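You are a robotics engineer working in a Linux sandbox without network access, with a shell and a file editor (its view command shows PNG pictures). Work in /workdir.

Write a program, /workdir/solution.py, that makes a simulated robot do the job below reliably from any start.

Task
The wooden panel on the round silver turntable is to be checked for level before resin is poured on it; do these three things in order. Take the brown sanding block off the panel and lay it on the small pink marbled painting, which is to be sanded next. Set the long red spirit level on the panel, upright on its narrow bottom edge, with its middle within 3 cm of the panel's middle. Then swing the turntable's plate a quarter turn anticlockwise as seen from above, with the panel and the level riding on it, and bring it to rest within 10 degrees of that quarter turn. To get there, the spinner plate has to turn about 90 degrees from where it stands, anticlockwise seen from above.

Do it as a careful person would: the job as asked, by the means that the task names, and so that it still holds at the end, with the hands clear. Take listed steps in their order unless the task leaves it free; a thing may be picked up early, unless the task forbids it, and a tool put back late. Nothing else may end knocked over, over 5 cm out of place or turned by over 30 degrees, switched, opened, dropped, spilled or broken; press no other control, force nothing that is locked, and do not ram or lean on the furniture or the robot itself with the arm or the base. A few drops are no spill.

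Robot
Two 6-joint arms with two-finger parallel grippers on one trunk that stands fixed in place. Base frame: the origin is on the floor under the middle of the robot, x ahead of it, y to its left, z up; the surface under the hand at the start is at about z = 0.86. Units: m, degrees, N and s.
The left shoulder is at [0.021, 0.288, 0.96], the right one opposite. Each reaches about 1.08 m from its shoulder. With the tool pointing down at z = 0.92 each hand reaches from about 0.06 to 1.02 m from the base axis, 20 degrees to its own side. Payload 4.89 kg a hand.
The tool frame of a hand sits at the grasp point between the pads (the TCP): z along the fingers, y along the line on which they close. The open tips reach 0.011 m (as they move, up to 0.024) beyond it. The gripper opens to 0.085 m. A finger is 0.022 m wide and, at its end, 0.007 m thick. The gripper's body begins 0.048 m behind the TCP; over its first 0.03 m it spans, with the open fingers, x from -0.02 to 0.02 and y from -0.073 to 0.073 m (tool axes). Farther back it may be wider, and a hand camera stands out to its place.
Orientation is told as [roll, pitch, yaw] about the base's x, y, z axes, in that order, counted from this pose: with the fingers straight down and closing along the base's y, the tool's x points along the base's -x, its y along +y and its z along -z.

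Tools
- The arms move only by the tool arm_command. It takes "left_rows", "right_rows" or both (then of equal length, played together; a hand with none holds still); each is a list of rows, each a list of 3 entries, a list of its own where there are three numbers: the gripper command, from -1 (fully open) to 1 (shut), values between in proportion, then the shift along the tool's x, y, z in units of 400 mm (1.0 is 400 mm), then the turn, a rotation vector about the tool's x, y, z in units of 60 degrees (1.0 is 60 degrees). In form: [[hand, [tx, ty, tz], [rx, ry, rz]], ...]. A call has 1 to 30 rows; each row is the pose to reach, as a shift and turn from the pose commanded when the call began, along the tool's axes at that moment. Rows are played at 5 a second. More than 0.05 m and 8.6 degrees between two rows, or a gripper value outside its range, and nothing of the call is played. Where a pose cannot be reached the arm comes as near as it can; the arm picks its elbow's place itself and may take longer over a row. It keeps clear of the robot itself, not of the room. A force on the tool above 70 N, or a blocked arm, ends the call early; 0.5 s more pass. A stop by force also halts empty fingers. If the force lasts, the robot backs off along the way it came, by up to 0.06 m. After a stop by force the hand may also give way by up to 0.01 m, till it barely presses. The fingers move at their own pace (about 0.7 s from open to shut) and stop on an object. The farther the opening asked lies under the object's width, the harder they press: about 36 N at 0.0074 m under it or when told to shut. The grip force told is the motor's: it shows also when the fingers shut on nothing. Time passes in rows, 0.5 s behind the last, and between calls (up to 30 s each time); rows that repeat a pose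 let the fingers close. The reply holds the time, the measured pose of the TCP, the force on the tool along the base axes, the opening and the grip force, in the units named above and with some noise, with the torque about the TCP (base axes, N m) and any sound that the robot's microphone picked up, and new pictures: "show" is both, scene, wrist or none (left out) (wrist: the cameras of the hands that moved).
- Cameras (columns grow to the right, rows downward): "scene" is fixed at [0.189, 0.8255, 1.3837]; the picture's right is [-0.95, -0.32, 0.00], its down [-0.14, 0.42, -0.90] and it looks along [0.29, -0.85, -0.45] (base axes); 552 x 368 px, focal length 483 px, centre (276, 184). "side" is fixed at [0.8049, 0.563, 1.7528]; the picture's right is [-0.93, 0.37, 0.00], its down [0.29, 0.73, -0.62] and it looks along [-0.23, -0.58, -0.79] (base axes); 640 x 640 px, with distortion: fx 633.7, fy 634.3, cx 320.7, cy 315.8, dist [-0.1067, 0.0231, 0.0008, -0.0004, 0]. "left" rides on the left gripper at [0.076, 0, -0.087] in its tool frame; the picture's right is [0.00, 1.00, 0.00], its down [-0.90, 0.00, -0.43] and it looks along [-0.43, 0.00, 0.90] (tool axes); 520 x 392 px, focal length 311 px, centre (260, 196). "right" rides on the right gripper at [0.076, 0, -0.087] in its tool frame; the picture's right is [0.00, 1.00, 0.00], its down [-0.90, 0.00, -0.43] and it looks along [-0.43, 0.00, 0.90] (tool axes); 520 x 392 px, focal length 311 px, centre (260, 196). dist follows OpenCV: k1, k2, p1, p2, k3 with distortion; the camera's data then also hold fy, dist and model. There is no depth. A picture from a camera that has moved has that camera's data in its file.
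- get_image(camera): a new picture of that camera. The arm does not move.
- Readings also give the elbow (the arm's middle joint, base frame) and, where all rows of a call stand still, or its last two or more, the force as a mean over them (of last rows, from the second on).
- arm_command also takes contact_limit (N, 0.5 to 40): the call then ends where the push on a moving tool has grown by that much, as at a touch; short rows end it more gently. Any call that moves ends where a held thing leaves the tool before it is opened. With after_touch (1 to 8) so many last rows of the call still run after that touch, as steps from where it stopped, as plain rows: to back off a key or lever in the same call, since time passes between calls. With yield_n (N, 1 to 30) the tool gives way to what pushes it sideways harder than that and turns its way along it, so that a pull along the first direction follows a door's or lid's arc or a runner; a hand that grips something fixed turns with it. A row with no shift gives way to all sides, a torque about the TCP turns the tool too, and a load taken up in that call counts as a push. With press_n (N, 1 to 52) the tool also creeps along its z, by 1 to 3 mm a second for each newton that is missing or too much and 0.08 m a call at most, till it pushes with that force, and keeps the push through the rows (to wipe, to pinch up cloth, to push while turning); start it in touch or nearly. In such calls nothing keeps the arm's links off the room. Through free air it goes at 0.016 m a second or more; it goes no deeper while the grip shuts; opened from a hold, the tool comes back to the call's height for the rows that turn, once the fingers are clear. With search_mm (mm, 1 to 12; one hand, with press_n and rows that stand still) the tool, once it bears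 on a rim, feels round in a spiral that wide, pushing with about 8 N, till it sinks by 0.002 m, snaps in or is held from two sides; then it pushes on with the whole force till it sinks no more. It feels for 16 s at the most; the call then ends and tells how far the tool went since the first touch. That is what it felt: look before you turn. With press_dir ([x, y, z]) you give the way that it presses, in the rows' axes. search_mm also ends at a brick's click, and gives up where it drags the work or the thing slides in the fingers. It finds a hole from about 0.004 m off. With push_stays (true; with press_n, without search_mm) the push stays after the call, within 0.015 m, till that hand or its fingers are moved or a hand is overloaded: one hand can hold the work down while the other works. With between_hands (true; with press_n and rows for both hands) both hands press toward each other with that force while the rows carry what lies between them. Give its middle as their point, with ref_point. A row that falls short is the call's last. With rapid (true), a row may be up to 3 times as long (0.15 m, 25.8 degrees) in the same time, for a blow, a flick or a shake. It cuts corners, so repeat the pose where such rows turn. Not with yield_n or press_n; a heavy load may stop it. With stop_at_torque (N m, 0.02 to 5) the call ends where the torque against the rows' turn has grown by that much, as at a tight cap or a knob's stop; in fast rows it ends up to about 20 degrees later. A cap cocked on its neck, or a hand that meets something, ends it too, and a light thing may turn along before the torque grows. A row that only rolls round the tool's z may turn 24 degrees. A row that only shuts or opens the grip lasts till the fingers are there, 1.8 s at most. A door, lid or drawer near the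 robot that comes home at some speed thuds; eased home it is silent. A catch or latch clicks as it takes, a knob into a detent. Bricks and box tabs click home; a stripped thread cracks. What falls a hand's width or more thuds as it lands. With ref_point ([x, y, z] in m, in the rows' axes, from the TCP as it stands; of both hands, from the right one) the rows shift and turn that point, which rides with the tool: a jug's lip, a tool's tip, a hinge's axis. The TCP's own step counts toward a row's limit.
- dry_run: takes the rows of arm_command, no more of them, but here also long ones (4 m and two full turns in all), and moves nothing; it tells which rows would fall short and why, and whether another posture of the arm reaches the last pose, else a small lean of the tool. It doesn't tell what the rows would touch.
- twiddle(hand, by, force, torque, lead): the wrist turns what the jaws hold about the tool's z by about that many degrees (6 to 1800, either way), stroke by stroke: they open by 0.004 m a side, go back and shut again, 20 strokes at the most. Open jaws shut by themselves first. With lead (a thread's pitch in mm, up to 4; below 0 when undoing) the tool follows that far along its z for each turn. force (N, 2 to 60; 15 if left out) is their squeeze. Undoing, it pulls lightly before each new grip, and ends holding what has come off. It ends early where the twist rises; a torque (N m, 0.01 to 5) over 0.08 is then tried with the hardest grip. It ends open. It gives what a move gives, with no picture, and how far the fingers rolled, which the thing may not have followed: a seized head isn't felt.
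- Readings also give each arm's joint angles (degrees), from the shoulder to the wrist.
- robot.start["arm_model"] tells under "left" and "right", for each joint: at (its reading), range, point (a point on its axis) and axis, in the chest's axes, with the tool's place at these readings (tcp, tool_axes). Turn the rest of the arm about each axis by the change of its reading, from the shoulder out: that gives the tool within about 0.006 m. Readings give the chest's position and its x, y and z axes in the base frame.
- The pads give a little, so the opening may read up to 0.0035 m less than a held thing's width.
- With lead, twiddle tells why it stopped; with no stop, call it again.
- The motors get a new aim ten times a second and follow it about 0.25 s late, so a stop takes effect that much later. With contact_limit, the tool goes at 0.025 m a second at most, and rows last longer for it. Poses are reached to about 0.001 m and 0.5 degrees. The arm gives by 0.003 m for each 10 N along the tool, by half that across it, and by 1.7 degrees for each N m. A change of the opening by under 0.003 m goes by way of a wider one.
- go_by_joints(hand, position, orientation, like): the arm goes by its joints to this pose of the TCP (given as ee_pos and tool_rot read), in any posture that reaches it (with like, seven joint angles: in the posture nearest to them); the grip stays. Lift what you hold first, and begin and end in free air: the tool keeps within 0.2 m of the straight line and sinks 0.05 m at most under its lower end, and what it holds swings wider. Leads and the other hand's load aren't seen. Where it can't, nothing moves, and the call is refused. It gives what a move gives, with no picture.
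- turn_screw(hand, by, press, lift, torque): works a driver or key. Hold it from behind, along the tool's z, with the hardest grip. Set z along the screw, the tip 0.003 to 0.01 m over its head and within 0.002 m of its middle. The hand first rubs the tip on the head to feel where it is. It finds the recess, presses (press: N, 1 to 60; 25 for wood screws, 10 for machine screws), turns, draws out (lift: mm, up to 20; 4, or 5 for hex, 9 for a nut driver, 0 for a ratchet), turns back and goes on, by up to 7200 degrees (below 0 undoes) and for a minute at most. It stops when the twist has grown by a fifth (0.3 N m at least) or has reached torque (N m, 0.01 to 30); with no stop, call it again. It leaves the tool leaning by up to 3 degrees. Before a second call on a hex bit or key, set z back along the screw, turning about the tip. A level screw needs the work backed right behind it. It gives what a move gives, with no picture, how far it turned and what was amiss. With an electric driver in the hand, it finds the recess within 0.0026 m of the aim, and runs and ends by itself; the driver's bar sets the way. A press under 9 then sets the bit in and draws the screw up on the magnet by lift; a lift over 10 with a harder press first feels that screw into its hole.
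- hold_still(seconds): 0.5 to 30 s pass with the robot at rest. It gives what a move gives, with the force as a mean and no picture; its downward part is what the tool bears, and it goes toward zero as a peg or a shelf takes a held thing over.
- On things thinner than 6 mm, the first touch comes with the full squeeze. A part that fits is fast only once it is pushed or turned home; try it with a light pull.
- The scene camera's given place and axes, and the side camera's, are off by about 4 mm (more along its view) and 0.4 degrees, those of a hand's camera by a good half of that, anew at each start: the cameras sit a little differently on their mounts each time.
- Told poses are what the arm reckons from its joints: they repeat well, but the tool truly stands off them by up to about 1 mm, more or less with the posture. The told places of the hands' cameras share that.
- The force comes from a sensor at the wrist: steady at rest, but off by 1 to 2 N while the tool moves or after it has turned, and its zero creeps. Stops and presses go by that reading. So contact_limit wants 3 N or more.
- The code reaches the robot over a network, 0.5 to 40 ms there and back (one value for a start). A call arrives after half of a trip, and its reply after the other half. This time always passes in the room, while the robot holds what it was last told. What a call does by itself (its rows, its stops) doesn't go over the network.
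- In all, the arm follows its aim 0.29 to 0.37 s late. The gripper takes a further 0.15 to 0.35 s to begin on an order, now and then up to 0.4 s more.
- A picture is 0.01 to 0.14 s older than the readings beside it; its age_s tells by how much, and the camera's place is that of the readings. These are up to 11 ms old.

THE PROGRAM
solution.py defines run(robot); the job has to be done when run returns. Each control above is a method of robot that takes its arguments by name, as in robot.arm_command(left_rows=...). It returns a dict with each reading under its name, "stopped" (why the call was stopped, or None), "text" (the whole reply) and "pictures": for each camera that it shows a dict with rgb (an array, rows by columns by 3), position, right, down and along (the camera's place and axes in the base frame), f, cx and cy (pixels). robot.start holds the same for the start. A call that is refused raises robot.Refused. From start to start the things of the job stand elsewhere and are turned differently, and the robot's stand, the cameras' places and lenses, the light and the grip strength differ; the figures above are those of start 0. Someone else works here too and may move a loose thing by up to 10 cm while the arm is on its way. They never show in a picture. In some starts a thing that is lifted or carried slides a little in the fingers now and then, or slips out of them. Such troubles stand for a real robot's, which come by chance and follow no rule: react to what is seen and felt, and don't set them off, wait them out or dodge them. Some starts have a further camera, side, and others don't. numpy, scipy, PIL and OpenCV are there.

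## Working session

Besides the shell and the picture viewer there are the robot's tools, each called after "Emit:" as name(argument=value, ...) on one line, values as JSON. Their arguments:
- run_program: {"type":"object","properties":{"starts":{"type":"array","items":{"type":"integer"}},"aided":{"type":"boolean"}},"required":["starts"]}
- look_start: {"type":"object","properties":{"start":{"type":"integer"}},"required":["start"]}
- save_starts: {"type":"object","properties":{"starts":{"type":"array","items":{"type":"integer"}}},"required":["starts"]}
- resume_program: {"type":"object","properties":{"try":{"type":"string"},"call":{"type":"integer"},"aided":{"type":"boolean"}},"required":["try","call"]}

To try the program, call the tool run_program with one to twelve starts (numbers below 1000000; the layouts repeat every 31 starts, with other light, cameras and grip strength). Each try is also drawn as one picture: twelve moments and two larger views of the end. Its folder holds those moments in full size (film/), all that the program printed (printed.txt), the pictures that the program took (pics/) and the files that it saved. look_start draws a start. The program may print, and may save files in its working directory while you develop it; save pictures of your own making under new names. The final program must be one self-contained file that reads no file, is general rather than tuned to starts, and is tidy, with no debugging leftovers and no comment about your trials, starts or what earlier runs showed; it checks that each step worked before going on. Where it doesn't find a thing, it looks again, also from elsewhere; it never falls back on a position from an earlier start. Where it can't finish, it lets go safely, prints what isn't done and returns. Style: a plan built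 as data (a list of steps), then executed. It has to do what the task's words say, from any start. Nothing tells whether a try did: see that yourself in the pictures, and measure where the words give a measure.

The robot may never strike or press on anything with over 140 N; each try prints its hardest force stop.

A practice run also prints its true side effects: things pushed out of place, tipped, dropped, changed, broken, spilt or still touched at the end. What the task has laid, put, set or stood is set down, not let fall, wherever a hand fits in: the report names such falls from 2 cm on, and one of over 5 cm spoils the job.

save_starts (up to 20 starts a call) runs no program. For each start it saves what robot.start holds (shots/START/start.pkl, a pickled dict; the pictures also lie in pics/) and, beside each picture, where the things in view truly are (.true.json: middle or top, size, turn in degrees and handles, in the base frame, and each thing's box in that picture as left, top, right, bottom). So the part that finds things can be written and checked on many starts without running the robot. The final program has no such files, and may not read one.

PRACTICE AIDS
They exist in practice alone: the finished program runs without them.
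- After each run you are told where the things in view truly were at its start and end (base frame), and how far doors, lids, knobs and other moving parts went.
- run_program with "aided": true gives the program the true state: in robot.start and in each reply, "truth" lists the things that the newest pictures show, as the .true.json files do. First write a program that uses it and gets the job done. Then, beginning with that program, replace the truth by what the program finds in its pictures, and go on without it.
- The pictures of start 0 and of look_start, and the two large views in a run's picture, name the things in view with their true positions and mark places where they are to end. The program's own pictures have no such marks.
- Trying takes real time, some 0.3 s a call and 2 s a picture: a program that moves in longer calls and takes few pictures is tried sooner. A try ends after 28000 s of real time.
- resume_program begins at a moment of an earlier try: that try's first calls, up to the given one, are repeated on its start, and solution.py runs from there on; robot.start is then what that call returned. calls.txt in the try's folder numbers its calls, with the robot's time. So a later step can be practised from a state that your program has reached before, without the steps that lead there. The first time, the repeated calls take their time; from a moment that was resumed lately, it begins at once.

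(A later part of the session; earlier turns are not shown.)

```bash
            if touched and self.thing.underside(self.pose) < surface + 0.007:
                return self.pose.p[2] > pose.p[2] - 0.012
        return False

    def release(self):
        self.hand.fingers(self.thing.size[1] + 0.018)
        self.hand.move(self.hand.pose @ Pose(-(self.thing.size[2] + 0.025) * Z), speed=0.08)
E
cat > src/c_job.py <<'E'


# ---------------------------------------------------------------- the job

TRAVEL_HEIGHT = 0.21            # of an empty hand above the bench
CARRY_GAP = 0.03                # between a carried thing and the panel's top
FREE_SWEEP = 0.24               # the room is known to be free this far behind the pivot
GAZE = np.array([-0.035, 0.0, 0.276])        # the point in the tool's frame that its camera sees best
SEARCH_SPOTS = [(0.6, -0.2), (0.6, 0.15), (0.45, 0.35), (0.4, 0.0), (0.55, -0.5), (0.75, 0.3), (0.78, -0.1)]
REST_POSES = {"left": Pose((0.36, 0.52, 1.35), DOWN), "right": Pose((0.45, -0.35, 1.2), DOWN)}
QUARTER_TURN = 90.0
FINGER_RADIUS = 0.113           # where the finger tips bear on the plate

Grasp = namedtuple("Grasp", "thing pose tool opening")       # tool: the TCP's pose in the thing's frame


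def grasp_on(thing, pose, lean=0.0, shift=0.0, gap=0.006, spare=0.026):
    """A grip from above across a thing's width, with the finger tips ending by gap over its underside."""
    sine, cosine = np.sin(np.radians(lean)), np.cos(np.radians(lean))
    height = gap + tip_reach(thing.size[1]) * cosine + 0.011 * abs(sine) - thing.size[2] / 2
    return Grasp(thing, pose, Pose((shift, 0, height), pointing(0, lean)), min(thing.size[1] + spare, WIDE_OPEN))


def hand_spheres(opening):
    """Middles and radii of spheres that stand for the hand, in the tool's frame; the first eight are the pads."""
    half, tip = opening / 2, tip_reach(opening)
    spheres = [(x, side * (half + radius), z, radius) for side in (-1, 1) for x in (-0.006, 0.006)
               for z, radius in ((tip - 0.004, 0.004), (tip - 0.026, 0.008))]
    spheres += [(0, side * (half + 0.012), tip - 0.06, 0.02) for side in (-1, 1)]
    spheres += [(0, 0, -0.085, 0.037), (0.08, 0, -0.095, 0.028), (0, 0, -0.17, 0.06)]
    return np.array(spheres)[:, :3], np.array(spheres)[:, 3]


def as_it_lies(thing, pose):
    """The quarter rolls (0 to 2) by which a thing is off its underside, and its possible frames with z upward."""
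    flips = [np.eye(3), turn(Z, 180)] + ([turn(X, 180), turn(Y, 180)] if thing is BLOCK else [])
    frames = [(rolls, pose @ Pose(np.zeros(3), flip @ turn(X, 90 * rolls))) for rolls in range(3) for flip in flips]
    if abs(pose.R[2, 0]) > 0.85:
        return 0, [frame for rolls, frame in frames if rolls == 0]
    highest = max(frame.R[2, 2] for _, frame in frames)
    frames = [(rolls, frame) for rolls, frame in frames if frame.R[2, 2] > highest - 1e-6]
    return frames[0][0], [frame for rolls, frame in frames if rolls == frames[0][0]]


class Job:
    """What the robot knows of the bench, and the actions and checks that the plan is made of."""

    def __init__(self, robot):
        self.right = Hand(robot, "right")
        self.left = Hand(robot, "left")
        self.bench = BENCH_Z
        self.seen = {}              # where each thing was last seen
        self.views = []
        self.loads = []
        self.homes = {}             # where the things stood at first

    def top_of(self, thing):
        return self.bench + thing.rests[0] + thing.size[2]

    def travel(self, hand, pose):
        hand.travel(pose, self.bench + TRAVEL_HEIGHT)

    # ------------------------------------------------------------ finding things

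    def view_from_above(self, point, yaw, leans):
        """Look at a point from several sides, all tipped toward the shoulder as far as the reach demands."""
        self.right.asked_opening = WIDE_OPEN
        hinge = turn(Z, bearing(point - self.right.shoulder)) @ -Y
        for tip in range(0, 49, 8):
            poses = [Pose(point, turn(hinge, tip) @ pointing(yaw, lean)) @ Pose(-GAZE) for lean in leans]
            poses = [pose.at_height(max(pose.p[2], self.bench + TRAVEL_HEIGHT)) for pose in poses]
            if all(self.room_behind(pose) > 0 for pose in poses) and self.right.can_reach(*poses):
                break
        else:
            return []
        self.views = []
        for pose in sorted(poses, key=self.right.pose.angle):
            self.travel(self.right, pose)
            self.views.append(self.right.look())
        return self.views

    def inspect(self, thing, guess):
        """Look closely at where a thing seems to be; its pose, or None."""
        for leans in ((-10, 14), (-18, 2, 22), (-14, 6, 26)):
            yaw = bearing(guess.p - self.right.shoulder)
            if thing.carried:
                yaw = wrap(guess.yaw + (90 if thing is LEVEL else 0), 180, 40)
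            views = self.view_from_above(guess.p, yaw, leans)
            fit = measure(thing, views, self.bench)
            if fit.score < 0.3:
                return None
            well_seen = across(fit.pose.p, guess.p) < 0.06 and (fit.pose.tilt < 1 or len(views) > 2)
            if fit.score > GOOD_FIT and well_seen:
                return fit.pose
            guess = fit.pose
        return None

    def guesses(self, thing):
        """Places where a thing may be: where it was last seen, then what a look over the bench turns up."""
        spots = SEARCH_SPOTS
        if thing in self.seen:
            yield self.seen[thing]
            spots = sorted(spots, key=lambda place: across(place, self.seen[thing].p))
        for place in spots:
            point = np.append(place, self.bench)
            fit = measure(thing, self.view_from_above(point, bearing(point - self.right.shoulder), (0,)), self.bench)
            if fit.score > 0.3:
                yield fit.pose

    def note(self, thing, pose):
        """Remember a pose; a thing that lies flat just about on a surface lies on it exactly."""
        for rest in thing.rests:
            height = self.bench + rest + thing.size[2] / 2
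            if pose.tilt < 1 and abs(pose.p[2] - height) < 0.009:
                pose = pose.at_height(height)
        self.seen[thing] = pose
        return pose

    def find(self, thing):
        for guess in self.guesses(thing):
            if pose := self.inspect(thing, guess):
                return self.note(thing, pose)
        raise Trouble(f"the {thing.name} is nowhere to be seen")

    def find_too(self, thing):
        """Find a thing in the views just taken, or else by new ones."""
        fit = measure(thing, self.views, self.bench)
        return self.note(thing, fit.pose) if fit.score > GOOD_FIT else self.find(thing)

    def confirm(self, thing, pose, view, within):
        """The pose of a thing as one more view shows it, where it has stayed in place."""
        fit = refine(thing, pose, [view], FLAT)
        change = pose.inverse() @ fit.pose
        slid_along = thing.name == LEVEL.name and thing.size[2] > thing.size[1] and thing.web[1][2] < 0 \
            and vial_seen(fit.pose, [view]) < 0.4
        if fit.score < 0.45 or np.hypot(*change.p[:2]) > within or abs(change.yaw) > 6 or slid_along:
            raise Trouble(f"the {thing.name} is no longer where it was seen")
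        return pose @ Pose(change.p * (1, 1, 0), change.R)

    # ------------------------------------------------------------ picking up and setting down

    def room_behind(self, tool):
        """How far the hand in this pose keeps from the back of the bench."""
        if PLATE not in self.homes:
            return np.inf
        middles, radii = hand_spheres(WIDE_OPEN)
        return self.homes[PLATE].p[0] + FREE_SWEEP - np.max(tool.apply(middles)[:, 0] + radii)

    def crowding(self, grasp):
        """By how much the open hand would come too near to known things, or to anything that isn't bare bench."""
        tool = grasp.pose @ grasp.tool
        middles, radii = hand_spheres(grasp.opening)
        points = tool.apply(middles)
        beyond_rim = np.linalg.norm((points - self.seen[PLATE].p)[:, :2], axis=1) - PLATE_SIZE[0] / 2
        gaps = [points[:, 2] - self.bench, np.maximum(beyond_rim, points[:, 2] - self.top_of(PLATE))]
        gaps += [thing.distances(pose, points) for thing, pose in self.seen.items() if thing is not PLATE]
        lack = np.maximum(0.004 - (np.min(gaps, axis=0) - radii), 0).max() + max(-self.room_behind(tool), 0)
        pads = tool.apply(middles[:8] + np.sign(middles[:8]) * radii[:8, None] * (1, 1, 0))
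        looks = {look: np.array([view.sample(look, view.project(pads)[0][None])[0] for view in self.views])
                 for look in ("wood", "pink", "red")}
        bare = np.nan_to_num(looks["wood"] + looks["pink"]).max(axis=0)
        foreign = np.nan_to_num(1 - sum(looks.values())).max(axis=0)
        return lack + 0.003 * np.sum((foreign > 0.6) & (bare < 0.4))

    def choose_grasp(self, thing, frames, lean, shifts):
        """The best grip within reach: roomy, as upright as may be, with about this lean and the first shift."""
        options = []
        for frame, extra_lean, shift, gap, spare in itertools.product(
                frames, (0, -lean, 15, -15 - lean, -35 - lean, -55 - lean), shifts, (0.006, 0.013, 0.022), (0.026, 0.014)):
            grasp = grasp_on(thing, frame, lean + extra_lean, shift, gap, spare)
            tilt = Pose(frame.p, frame.R @ grasp.tool.R @ DOWN).tilt
            if gap < thing.size[2] - 0.012 and tilt < 50:
                cost = (4000 * self.crowding(grasp) + 0.2 * abs(extra_lean) + 400 * abs(shift - shifts[0]) + 800 * gap
                        - 300 * spare + 0.5 * max(tilt - 25, 0) + 0.05 * abs(wrap(frame.yaw - 45)))
                options.append((cost, grasp))
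        for _, grasp in sorted(options, key=lambda option: option[0])[:60]:
            if self.right.can_reach(self.hover_for(grasp), grasp.pose @ grasp.tool):
                return grasp
        raise Trouble(f"the {thing.name} is out of reach")

    @staticmethod
    def hover_for(grasp):
        return grasp.pose @ grasp.tool @ Pose(-(grasp.pose.p[2] - grasp.thing.underside(grasp.pose) + 0.05) * Z)

    def grip(self, hand, grasp):
        """From the hover pose, go down round a thing, looking whether it is still there, and shut the fingers."""
        pose = self.confirm(grasp.thing, grasp.pose, hand.look(), 0.015)
        hand.move(self.hover_for(grasp._replace(pose=pose)))
        tool = pose @ grasp.tool
        if hand.feel(tool, limit=7):
            if hand.pose.distance(tool) > 0.008:
                raise Trouble(f"the fingers met something on their way round the {grasp.thing.name}")
            hand.move(hand.pose @ Pose(-0.005 * Z))
        self.confirm(grasp.thing, pose, hand.look(), 0.008)
        hand.fingers(0.0)
        self.loads.append(Load(hand, grasp.thing, pose))
        return self.loads[-1]

    def carry_height(self, thing):
        return self.top_of(PANEL) + CARRY_GAP + thing.size[2] / 2

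    def pick_up(self, grasp):
        """Grip a thing with the right hand and lift it, level, to where it clears the panel."""
        self.right.asked_opening = grasp.opening
        self.travel(self.right, self.hover_for(grasp))
        load = self.grip(self.right, grasp)
        points = load.pose.apply(box(load.thing.size)) - self.seen[PLATE].p
        low = points[points[:, 2] < 0] * (1, 1, 0)
        if len(low):
            nearest = min(low, key=np.linalg.norm)
            under_rim = PLATE_SIZE[0] / 2 + 0.008 - np.linalg.norm(nearest)
            if under_rim > 0:
                self.right.feel(self.right.pose.shifted(under_rim * nearest / np.linalg.norm(nearest) + 0.02 * Z), limit=15)
        height = max(self.carry_height(load.thing), load.pose.p[2] + 0.015)
        load.carry(Pose(load.pose.at_height(height).p, turn(Z, bearing(load.pose.R[:, 1]) - 90)))
        if load.slide > 0.012:
            raise Trouble(f"the {load.thing.name} has slid in the fingers")
        return load

    def set_down(self, load, pose):
        if not load.lower(pose):
            raise Trouble(f"the {load.thing.name} did not come to rest where it should")
        self.release(load)

    def release(self, load):
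        self.loads.remove(load)
        self.seen[LEVEL if load.thing.name == LEVEL.name else BLOCK] = load.pose
        load.release()

    def roll_over(self, thing, rolls, frames):
        """Roll a toppled thing a quarter toward upright: the left hand takes it over and sets it where it first stood."""
        hold_apart = 0.03
        first = self.pick_up(self.choose_grasp(thing.turned(turn(X, 90 * rolls)), frames, 0, (-hold_apart,)))
        meeting = np.array([self.seen[PLATE].p[0] - 0.08, 0.05, self.carry_height(LEVEL) + 0.01])
        first.carry(Pose(meeting, first.pose.R))
        first.carry(Pose(meeting))
        first.carry(Pose(meeting, turn(X, 45)))
        grasp = grasp_on(thing.turned(turn(X, 90 * (rolls - 1))), first.pose @ Pose(np.zeros(3), turn(X, -90)),
                         shift=hold_apart)
        self.left.asked_opening = grasp.opening
        self.left.move(self.hover_for(grasp) @ Pose(-0.1 * Z))
        self.left.move(self.hover_for(grasp))
        first.watch()
        grasp = grasp._replace(pose=first.pose @ Pose(np.zeros(3), turn(X, -90)))
        self.left.move(self.hover_for(grasp))
        if self.left.feel(grasp.pose @ grasp.tool, limit=7) or self.left.pose.distance(grasp.pose @ grasp.tool) > 0.015:
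            raise Trouble(f"the left hand did not get round the {thing.name}")
        self.left.fingers(0.0)
        second = Load(self.left, grasp.thing, grasp.pose)
        self.loads.append(second)
        home = self.homes[thing]
        second.origin = Pose(home.at_height(thing.underside(home) + grasp.thing.size[2] / 2).p,
                             turn(Z, wrap(home.yaw, 180, -30)))
        self.release(first)
        self.travel(self.right, REST_POSES["right"])
        second.carry(Pose(meeting))
        second.carry(Pose(meeting, second.origin.R))
        second.carry(second.origin.at_height(meeting[2]))
        self.set_down(second, second.origin)
        self.travel(self.left, REST_POSES["left"])

    def take(self, thing, lean):
        """Find a thing, right it if it has toppled, and pick it up."""
        rolls, frames = as_it_lies(thing, self.find(thing))
        self.homes.setdefault(thing, self.seen[thing])
        for _ in range(rolls):
            self.roll_over(thing, rolls, frames)
            rolls, frames = as_it_lies(thing, self.find(thing))
            if not rolls:
                break
        if rolls:
            raise Trouble(f"the {thing.name} still lies on its side")
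        return self.pick_up(self.choose_grasp(thing, frames, lean, (0, 0.018, -0.018, 0.035, -0.035)))

    def let_go(self):
        """Set back what is still held, open the fingers and draw the hands away."""
        while self.loads:
            load = self.loads[-1]
            load.hand.play([load.hand.pose])
            with suppress(Trouble):
                load.watch()
                if across(load.pose.p, load.origin.p) > 0.01:
                    load.carry(load.pose.at_height(self.carry_height(load.thing)))
                    load.carry(load.origin.at_height(max(self.carry_height(load.thing), load.origin.p[2] + CARRY_GAP)))
            with suppress(Trouble):
                load.check_grip()
                load.lower(load.pose.at_height(load.origin.p[2]))
            with suppress(Trouble):
                self.release(load)
        for hand in (self.left, self.right):
            if hand.pose.p[2] < self.bench + TRAVEL_HEIGHT - 0.02:
                if hand.asked_opening == 0 and hand.opening > 0.003:
                    hand.fingers(hand.opening + 0.02)
                hand.move(hand.pose @ Pose(-0.06 * Z), speed=0.08)
        if self.left.pose.distance(REST_POSES["left"]) > 0.02:
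            self.travel(self.left, REST_POSES["left"])
        self.right.rise(self.bench + TRAVEL_HEIGHT)

    # ------------------------------------------------------------ the steps

    def survey(self):
        """Clear the left hand away and see how the turntable stands before anything is touched."""
        views = [self.left.look(), self.right.look()]
        for thing in (PLATE, PAINTING, LEVEL):
            if guess := spot(thing, views, self.bench + thing.rests[0]):
                self.seen[thing] = guess
        self.travel(self.left, REST_POSES["left"])
        plate = self.find(PLATE)
        self.bench += plate.p[2] + PLATE_SIZE[2] / 2 - self.top_of(PLATE)
        self.homes = {PLATE: plate, PANEL: self.find_too(PANEL)}
        if guess := spot(BLOCK, self.views, self.top_of(PANEL)):
            self.seen[BLOCK] = guess

    def panel_is_on_plate(self):
        return across(self.seen[PANEL].p, self.seen[PLATE].p) < PLATE_SIZE[0] / 2

    def place_on_painting(self, load):
        """A pose for the held block, as near to the painting's middle as the arm reaches."""
        middle = self.seen[PAINTING].at_height(self.top_of(PAINTING) + BLOCK_SIZE[2] / 2).p
        outward = bearing(middle - self.right.shoulder)
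        for short, swing in itertools.product((0, 0.015, 0.03, 0.06), (0, 45, -45, 90, -135)):
            pose = Pose(middle - short * turn(Z, outward) @ X, turn(Z, outward + swing))
            above = pose.at_height(self.carry_height(BLOCK))
            if self.room_behind(load.tool_for(pose)) > 0 and self.right.can_reach(load.tool_for(above), load.tool_for(pose)):
                return pose
        raise Trouble("the painting is out of reach")

    def lay_block(self):
        reach = across(self.find(PAINTING).p, self.right.shoulder)
        load = self.take(BLOCK, lean=float(np.clip(150 * (reach - 0.8), 5, 22)))
        for _ in range(3):
            goal = self.place_on_painting(load)
            view = load.carry(goal.at_height(self.carry_height(BLOCK)))
            fit = refine(PAINTING, self.seen[PAINTING], [view], FLAT)
            if fit.score > 0.45 and across(fit.pose.p, self.seen[PAINTING].p) < 0.02:
                self.set_down(load, goal)
                return
            fit = measure(PAINTING, [view], self.bench)
            if fit.score < GOOD_FIT:
                break
            self.note(PAINTING, fit.pose)
        raise Trouble("the painting is no longer where it was seen")

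    def block_is_laid(self):
        block = self.find(BLOCK)
        painting = self.find_too(PAINTING)
        corners = (painting.inverse() @ block).apply(box(BLOCK_SIZE))
        return abs(block.R[2, 2]) > 0.98 and np.abs(corners[:, :2]).max() < PAINTING_SIZE[0] / 2

    def stand_level(self):
        """Carry the level lengthwise to over the panel, turn it to lie along the panel and set it down."""
        panel = self.find(PANEL)
        load = self.take(LEVEL, lean=0.0)
        middle = panel.at_height(self.carry_height(LEVEL)).p
        if across(load.pose.p, middle) > 0.1:
            tail = max(load.pose.apply(np.outer((-0.5, 0.5), LEVEL_SIZE[0] * X)), key=lambda end: across(end, middle))
            heading = bearing(middle - tail)
            load.carry(Pose(tail + LEVEL_SIZE[0] / 2 * turn(Z, heading) @ X,
                            turn(Z, wrap(heading, 180, load.pose.yaw))).at_height(middle[2]))
            load.carry(Pose(middle, turn(Z, load.pose.yaw)))
        above = Pose(middle, turn(Z, wrap(panel.yaw, 180, np.clip(load.pose.yaw, -10, 60))))
        self.confirm(PANEL, panel, load.carry(above), 0.03)
        self.set_down(load, above.shifted(-CARRY_GAP * Z))

    def level_is_set(self, within=0.015):
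        level = self.find(LEVEL)
        panel = self.find_too(PANEL)
        return (level.tilt < 8 and across(level.p, panel.p) < within
                and abs(level.p[2] - LEVEL_SIZE[2] / 2 - self.top_of(PANEL)) < 0.015)

    def turn_left_to_go(self):
        """By how much the plate has still to turn, as the panel on it shows."""
        return QUARTER_TURN - wrap(self.seen[PANEL].yaw - self.homes[PANEL].yaw, 180, QUARTER_TURN / 2)

    def swing_plate(self):
        """Press the shut finger tips on a bare spot of the plate and lead it round its pivot."""
        pivot = self.find(PLATE).at_height(self.top_of(PLATE)).p
        self.find_too(PANEL)
        self.find_too(LEVEL)
        swing = self.turn_left_to_go()

        def merit(angle):
            point = pivot + FINGER_RADIUS * turn(Z, angle) @ X
            room = min(PANEL.distances(self.seen[PANEL], point), LEVEL.distances(self.seen[LEVEL], point) - 0.04)
            return room - 0.004 * np.cos(np.radians(angle + swing / 2))

        start = max(range(0, 360, 5), key=merit)
        yaw = wrap(start + 90, 180, 30 - swing / 2)
        touch = Pose(pivot + FINGER_RADIUS * turn(Z, start) @ X + tip_reach(0) * Z, pointing(yaw))
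        self.right.fingers(0.0)
        self.travel(self.right, touch.shifted(0.09 * Z))
        self.confirm(PANEL, self.seen[PANEL], self.right.look(), 0.015)
        if not self.right.feel(touch.shifted(0.008 * Z), limit=6):
            self.right.feel(touch.shifted(-0.012 * Z), limit=4, speed=0.01)
        pressed = self.right.pose
        if abs(pressed.p[2] - touch.p[2]) > 0.01:
            raise Trouble("the fingers did not come down on the plate")
        shares = list(eased(min(int(abs(swing) / 4) + 4, MOST_ROWS - 2))) + [1.0] * 3
        arc = [Pose(pivot, turn(Z, share * swing)) @ pressed.shifted(-pivot) for share in shares]
        stopped = self.right.play(arc, press_n=7)
        self.right.move(self.right.pose.shifted(0.02 * Z), speed=0.02)
        self.seen[LEVEL] = Pose(pivot, turn(Z, swing)) @ self.seen[LEVEL].shifted(-pivot)
        self.right.rise(self.bench + TRAVEL_HEIGHT)
        if stopped:
            raise Trouble(stopped)

    def plate_is_turned(self):
        self.find(PANEL)
        return abs(self.turn_left_to_go()) < 4

    def clear_hands(self):
        self.travel(self.right, REST_POSES["right"])

    def hands_are_clear(self):
        return all(hand.pose.p[2] > self.bench + TRAVEL_HEIGHT for hand in (self.left, self.right))


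# ---------------------------------------------------------------- the plan

Step = namedtuple("Step", "text action check tries keeps")       # keeps: earlier steps that this one must leave done

SURVEY = Step("find the turntable and the panel", Job.survey, Job.panel_is_on_plate, 2, [])
LAY_BLOCK = Step("lay the sanding block on the painting", Job.lay_block, Job.block_is_laid, 8, [])
STAND_LEVEL = Step("stand the spirit level on the panel", Job.stand_level, Job.level_is_set, 8, [LAY_BLOCK])
SWING_PLATE = Step("swing the plate a quarter turn anticlockwise", Job.swing_plate, Job.plate_is_turned, 4, [STAND_LEVEL])
CLEAR_HANDS = Step("take the hands clear", Job.clear_hands, Job.hands_are_clear, 2, [])
PLAN = [SURVEY, LAY_BLOCK, STAND_LEVEL, SWING_PLATE, CLEAR_HANDS]


def achieve(job, step, failures):
    """Do a step till its check holds and the steps that it keeps hold too; tells whether they do."""
    for _ in range(step.tries):
        try:
            step.action(job)
            done = step.check(job)
        except failures as trouble:
            print(f"While trying to {step.text}: {trouble}.")
            done = False
            with suppress(*failures):
                job.let_go()
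        for earlier in step.keeps:
            holds = False
            with suppress(*failures):
                holds = earlier.check(job)
            if not holds and not achieve(job, earlier, failures):
                print(f"Not done: {earlier.text}.")
                return False
        if done:
            return True
    return False


def run(robot):
    job = Job(robot)
    for index, step in enumerate(PLAN):
        if not achieve(job, step, (Trouble, robot.Refused)):
            print("Not done: " + "; ".join(left.text for left in PLAN[index:]) + ".")
            return
    print("All steps are done and checked.")
E
sed -i 's/^from dataclasses import/from contextlib import suppress\nfrom dataclasses import/; s/^PINCHED = /SHIFTS = (0, 1, 2)\nPINCHED = /' src/a_see.py
cd dev; python3 - <<'E'
from ed import Ed
with Ed('src/a_see.py') as e:
    e.rep("if (guess := spot(","if views and (guess := spot(")
    e.rep('''    return tumbled if tumbled.score > flat.score + 0.06 and tumbled.pose.tilt > 2 else flat
''','''    fit = tumbled if tumbled.score > flat.score + 0.06 and tumbled.pose.tilt > 1.5 else flat
    return Fit(vial_side_up(fit.pose, views), fit.score) if thing is LEVEL else fit
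''')
    e.rep('flat.score < 0.85','flat.score < 0.8')
    e.rep('for roll in (0, 90, -90)','for roll in (0, 90)'); e.rep('tumbles = tumbles[:6] + ','tumbles += ')
    e.rep('def refine(','''def vial_side_up(pose, views):
    """Of the two poses with one outline, the one whose z points to the vial's edge; a hidden vial faces away."""
    rolled = pose @ Pose(np.zeros(3), turn(X, 180))
    away = pose.p - np.mean([view.origin for view in views], axis=0)
    if max(vial_seen(pose, views), vial_seen(rolled, views)) < 0.25:
        return max(pose, rolled, key=lambda either: either.R[:, 2] @ away)
    return max(pose, rolled, key=lambda either: vial_seen(either, views))


def refine(''')
E
cat > hooks.py <<'E'


# ======== practice only: logging
import pickle as _pk, traceback as _tb
_L=open('log.txt','w'); _T={}; _V=[]; _clock=[0]; _n=[0]
_NM={'plate':'spinner plate','panel':'wood panel','painting':'small painting'}
def _log(*a): print('%3d %6.1f'%(_n[0],_clock[0]),*a,file=_L,flush=True)
def _ps(p): return None if p is None else '%s y%.1f t%.1f'%(np.round(p.p,4).tolist(),p.yaw,p.tilt)
def _err(th,p):
    t=_T.get(_NM.get(th.name,th.name))
    return '' if not t or p is None else 'ERR %s y%.1f truetilt %s'%(np.round((p.p-t['centre'])*1e3).astype(int).tolist(),wrap(p.yaw-t.get('yaw',p.yaw),90),t.get('tilt'))
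class _R:
    def __init__(s,r): s.r=r; s.start=r.start; s.Refused=r.Refused; s.note(r.start)
    def note(s,r):
        for t in r.get('truth',[]): _T[t['name']]=t
        _clock[0]=r.get('clock',_clock[0])
    def __getattr__(s,n):
        def f(**k):
            _n[0]+=1; r=getattr(s.r,n)(**k); s.note(r)
            if n=='arm_command':
                h='left' if 'left_rows' in k else 'right'
                _log('   mv',h[0],len(k[h+'_rows']),r[h+'_ee_pos'],r[h+'_tool_rot'],'F',r[h+'_contact_force'],'w',r[h+'_width'],r[h+'_finger_force'],[(a,str(r[a])[:70]) for a in r if a not in s.start and 'allow' not in a and 'mean' not in a])
            if n=='dry_run' and 'short' in r['text']: _log('   dry',r['text'][:130])
            return r
        return f
_vi=View.__init__
def _vinit(s,picture,wood,tool,opening):
    _vi(s,picture,wood,tool,opening); s.id=len(_V); _V.append((picture,wood,tool.p,tool.R,opening,dict(_T)))
View.__init__=_vinit
_me=measure
def measure(th,views,b):
    f=_me(th,views,b); _log(' measure',th.name,[v.id for v in views],_ps(f.pose),'score %.2f'%f.score,_err(th,f.pose)); return f
def _trace(cls,name,after=None):
    g=getattr(cls,name)
    def f(s,*a,**k):
        try: r=g(s,*a,**k)
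        except Exception as e: _log('!!',name,repr(e)[:150]); raise
        _log(name,after(s,r,*a) if after else ''); return r
    setattr(cls,name,f)
_cf=Job.confirm
def _confirm(s,th,pose,view,within):
    f=refine(th,pose,[view],FLAT); _log(' confirm',th.name,[view.id],'score %.2f'%f.score,'shift',np.round((f.pose.p-pose.p)*1e3,1).tolist(),'vial %.2f'%vial_seen(f.pose,[view]),_err(th,f.pose)); return _cf(s,th,pose,view,within)
Job.confirm=_confirm
_trace(Load,'watch',lambda s,r:'[%d] slide %.1f pitch %.1f %s'%(r.id,s.slide*1e3,s.seat.angle(s.first_seat),_err(s.thing,s.pose)))
_trace(Load,'lower',lambda s,r,p:str(r))
_trace(Job,'choose_grasp',lambda s,r,*a:'%s tool %s lean %.0f open %.3f crowd %.4f'%(_ps(r.pose),np.round(r.tool.p,3).tolist(),np.degrees(np.arcsin(r.tool.R[0,2])),r.opening,s.crowding(r)))
_trace(Job,'let_go'); _trace(Job,'roll_over')
_run=run
def print(*a,file=None,**k):
    import builtins
    if file is None: _log('PRINT',*a)
    else: builtins.print(*a,file=file,**k)
def run(robot):
    try: _run(_R(robot))
    except Exception: _log(_tb.format_exc()); raise
    finally: _pk.dump(_V,open('views.pkl','wb'))
E
cat > /workdir/dev/build.sh <<'E'
#!/bin/bash
cd /workdir; cat src/a_see.py src/b_move.py src/c_job.py "$@" > solution.py; python3 -c "compile(open('solution.py').read(),'s','exec')"; wc -l solution.py
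E
chmod +x build.sh; bash build.sh dev/hooks.py
```

```text
0  -2.1  -3.0   0.7 1.00 | 0  -3.6  -6.0   2.2 1.00 | 0  -2.8  -4.0   0.4 0.99 | 0  -3.0  -2.9   0.3 1.00 | 
1   1.0  -0.7   0.1 1.00 | 1   0.3  -1.3   0.3 1.00 | 1   0.7  -0.8   0.2 0.97 | 1   1.2  -0.5   0.1 0.97 | 
2  -1.5  -3.6   0.6 0.99 | 2  -2.0  -4.1   0.5 0.99 | 2  -1.5  -4.3   0.8 0.97 | 2  -1.0  -4.0   0.7 0.97 | 
8   2.5   1.3   0.7 1.00 | 8   1.4   0.2   0.7 1.00 | 8   2.5   1.5   0.1 0.96 | 8   2.1   2.0   0.1 0.96 | 
12   0.5   1.3   0.2 1.00 | 12   0.1   0.5   0.2 0.98 | 12   0.7   1.7   0.0 0.96 | 12   0.6   1.8  -0.2 0.96 | 
1059 solution.py
```

Emit:
run_program(starts=[1,3], aided=true)

```text
start 1: the program ran to its end; ended at 192 s after 142 calls; force stops 0; side effects: none; picture: runs/005_start1/film.png
truly, at the start (base frame, m): sanding block middle [0.6, -0.14, 0.957], turned -90.0 degrees; small painting middle [0.697, 0.188, 0.869], turned -76.0 degrees; spirit level middle [0.462, 0.307, 0.886], turned -90.0 degrees; wood panel middle [0.6, -0.14, 0.933], turned -160.0 degrees; spinner plate middle [0.6, -0.14, 0.918], turned to 0.0 degrees (shut 0.0, open 360.0); paint spinner middle [0.6, -0.14, 0.885], turned -160.0 degrees; bottle warmer plug middle [0.838, 0.36, 1.03], turned -90.0 degrees; bottle warmer middle [0.58, 0.45, 0.902], turned -90.0 degrees; bottle warmer dial middle [0.491, 0.388, 0.891], turned to 0.0 degrees (shut 0.0, open 90.0); bottle warmer cord middle [0.776, 0.38, 0.894]; masking tape middle [0.46, -0.42, 0.872], turned -90.0 degrees; ultraviolet lamp key middle [0.55, 0.71, 0.958], slid to -0.0 (shut 0.0, open 0.003); ultraviolet lamp plug middle [0.838, 0.68, 1.03], turned -90.0 degrees; charm mould middle [0.405, 0.57,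 0.869], turned -90.0 degrees; ultraviolet lamp cord middle [0.778, 0.7, 0.895]; ultraviolet lamp middle [0.59, 0.77, 0.907], turned -90.0 degrees
truly, at the end (base frame, m): sanding block middle [0.699, 0.188, 0.893], turned -137.0 degrees; small painting middle [0.697, 0.188, 0.869], turned -76.0 degrees; spirit level middle [0.603, -0.137, 0.968], turned -70.0 degrees; wood panel middle [0.6, -0.14, 0.933], turned -70.0 degrees; spinner plate middle [0.6, -0.14, 0.918], turned to 90.4 degrees (shut 0.0, open 360.0); masking tape middle [0.46, -0.42, 0.872], turned -90.0 degrees; paint spinner middle [0.6, -0.14, 0.885], turned -160.0 degrees
truly, parts that move: spinner plate turns from 0 (shut) to 360 (open) degrees: 0 at the start, 0 to 90.6 on the way, 90.4 at the end; bottle warmer dial turns from 0 (shut) to 90 (open) degrees: 0 at the start, 0 to 0 on the way, 0 at the end; ultraviolet lamp key slides from 0 (shut) to 3 (open) mm: -0 at the start, -0 to -0 on the way, -0 at the end

start 3: the program ran to its end; ended at 202 s after 151 calls; force stops 0; side effects: none; picture: runs/005_start3/film.png
truly, at the start (base frame, m): sanding block middle [0.7, -0.24, 0.957], turned -90.0 degrees; small painting middle [0.794, 0.131, 0.869], turned -178.0 degrees; spirit level middle [0.518, 0.115, 0.886], turned -90.0 degrees; wood panel middle [0.7, -0.24, 0.933], turned -160.0 degrees; spinner plate middle [0.7, -0.24, 0.918], turned to 0.0 degrees (shut 0.0, open 360.0); bottle warmer dial middle [0.591, 0.288, 0.891], turned to 0.0 degrees (shut 0.0, open 90.0); paint spinner middle [0.7, -0.24, 0.885], turned -160.0 degrees; bottle warmer middle [0.68, 0.35, 0.902], turned -90.0 degrees; masking tape middle [0.56, -0.52, 0.872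], turned -90.0 degrees; charm mould middle [0.505, 0.47, 0.869], turned -90.0 degrees; bottle warmer plug middle [0.938, 0.26, 1.03], turned -90.0 degrees; bottle warmer cord middle [0.876, 0.28, 0.894]
truly, at the end (base frame, m): sanding block middle [0.794, 0.13, 0.893], turned -143.0 degrees; small painting middle [0.794, 0.131, 0.869], turned -178.0 degrees; spirit level middle [0.701, -0.238, 0.968], turned -68.0 degrees; wood panel middle [0.7, -0.24, 0.933], turned -69.0 degrees; spinner plate middle [0.7, -0.24, 0.918], turned to 91.2 degrees (shut 0.0, open 360.0); masking tape middle [0.56, -0.52, 0.872], turned -90.0 degrees; paint spinner middle [0.7, -0.24, 0.885], turned -160.0 degrees
truly, parts that move: spinner plate turns from 0 (shut) to 360 (open) degrees: 0 at the start, -0.5 to 91.2 on the way, 91.2 at the end; bottle warmer dial turns from 0 (shut) to 90 (open) degrees: 0 at the start, 0 to 0 on the way, 0 at the end
```

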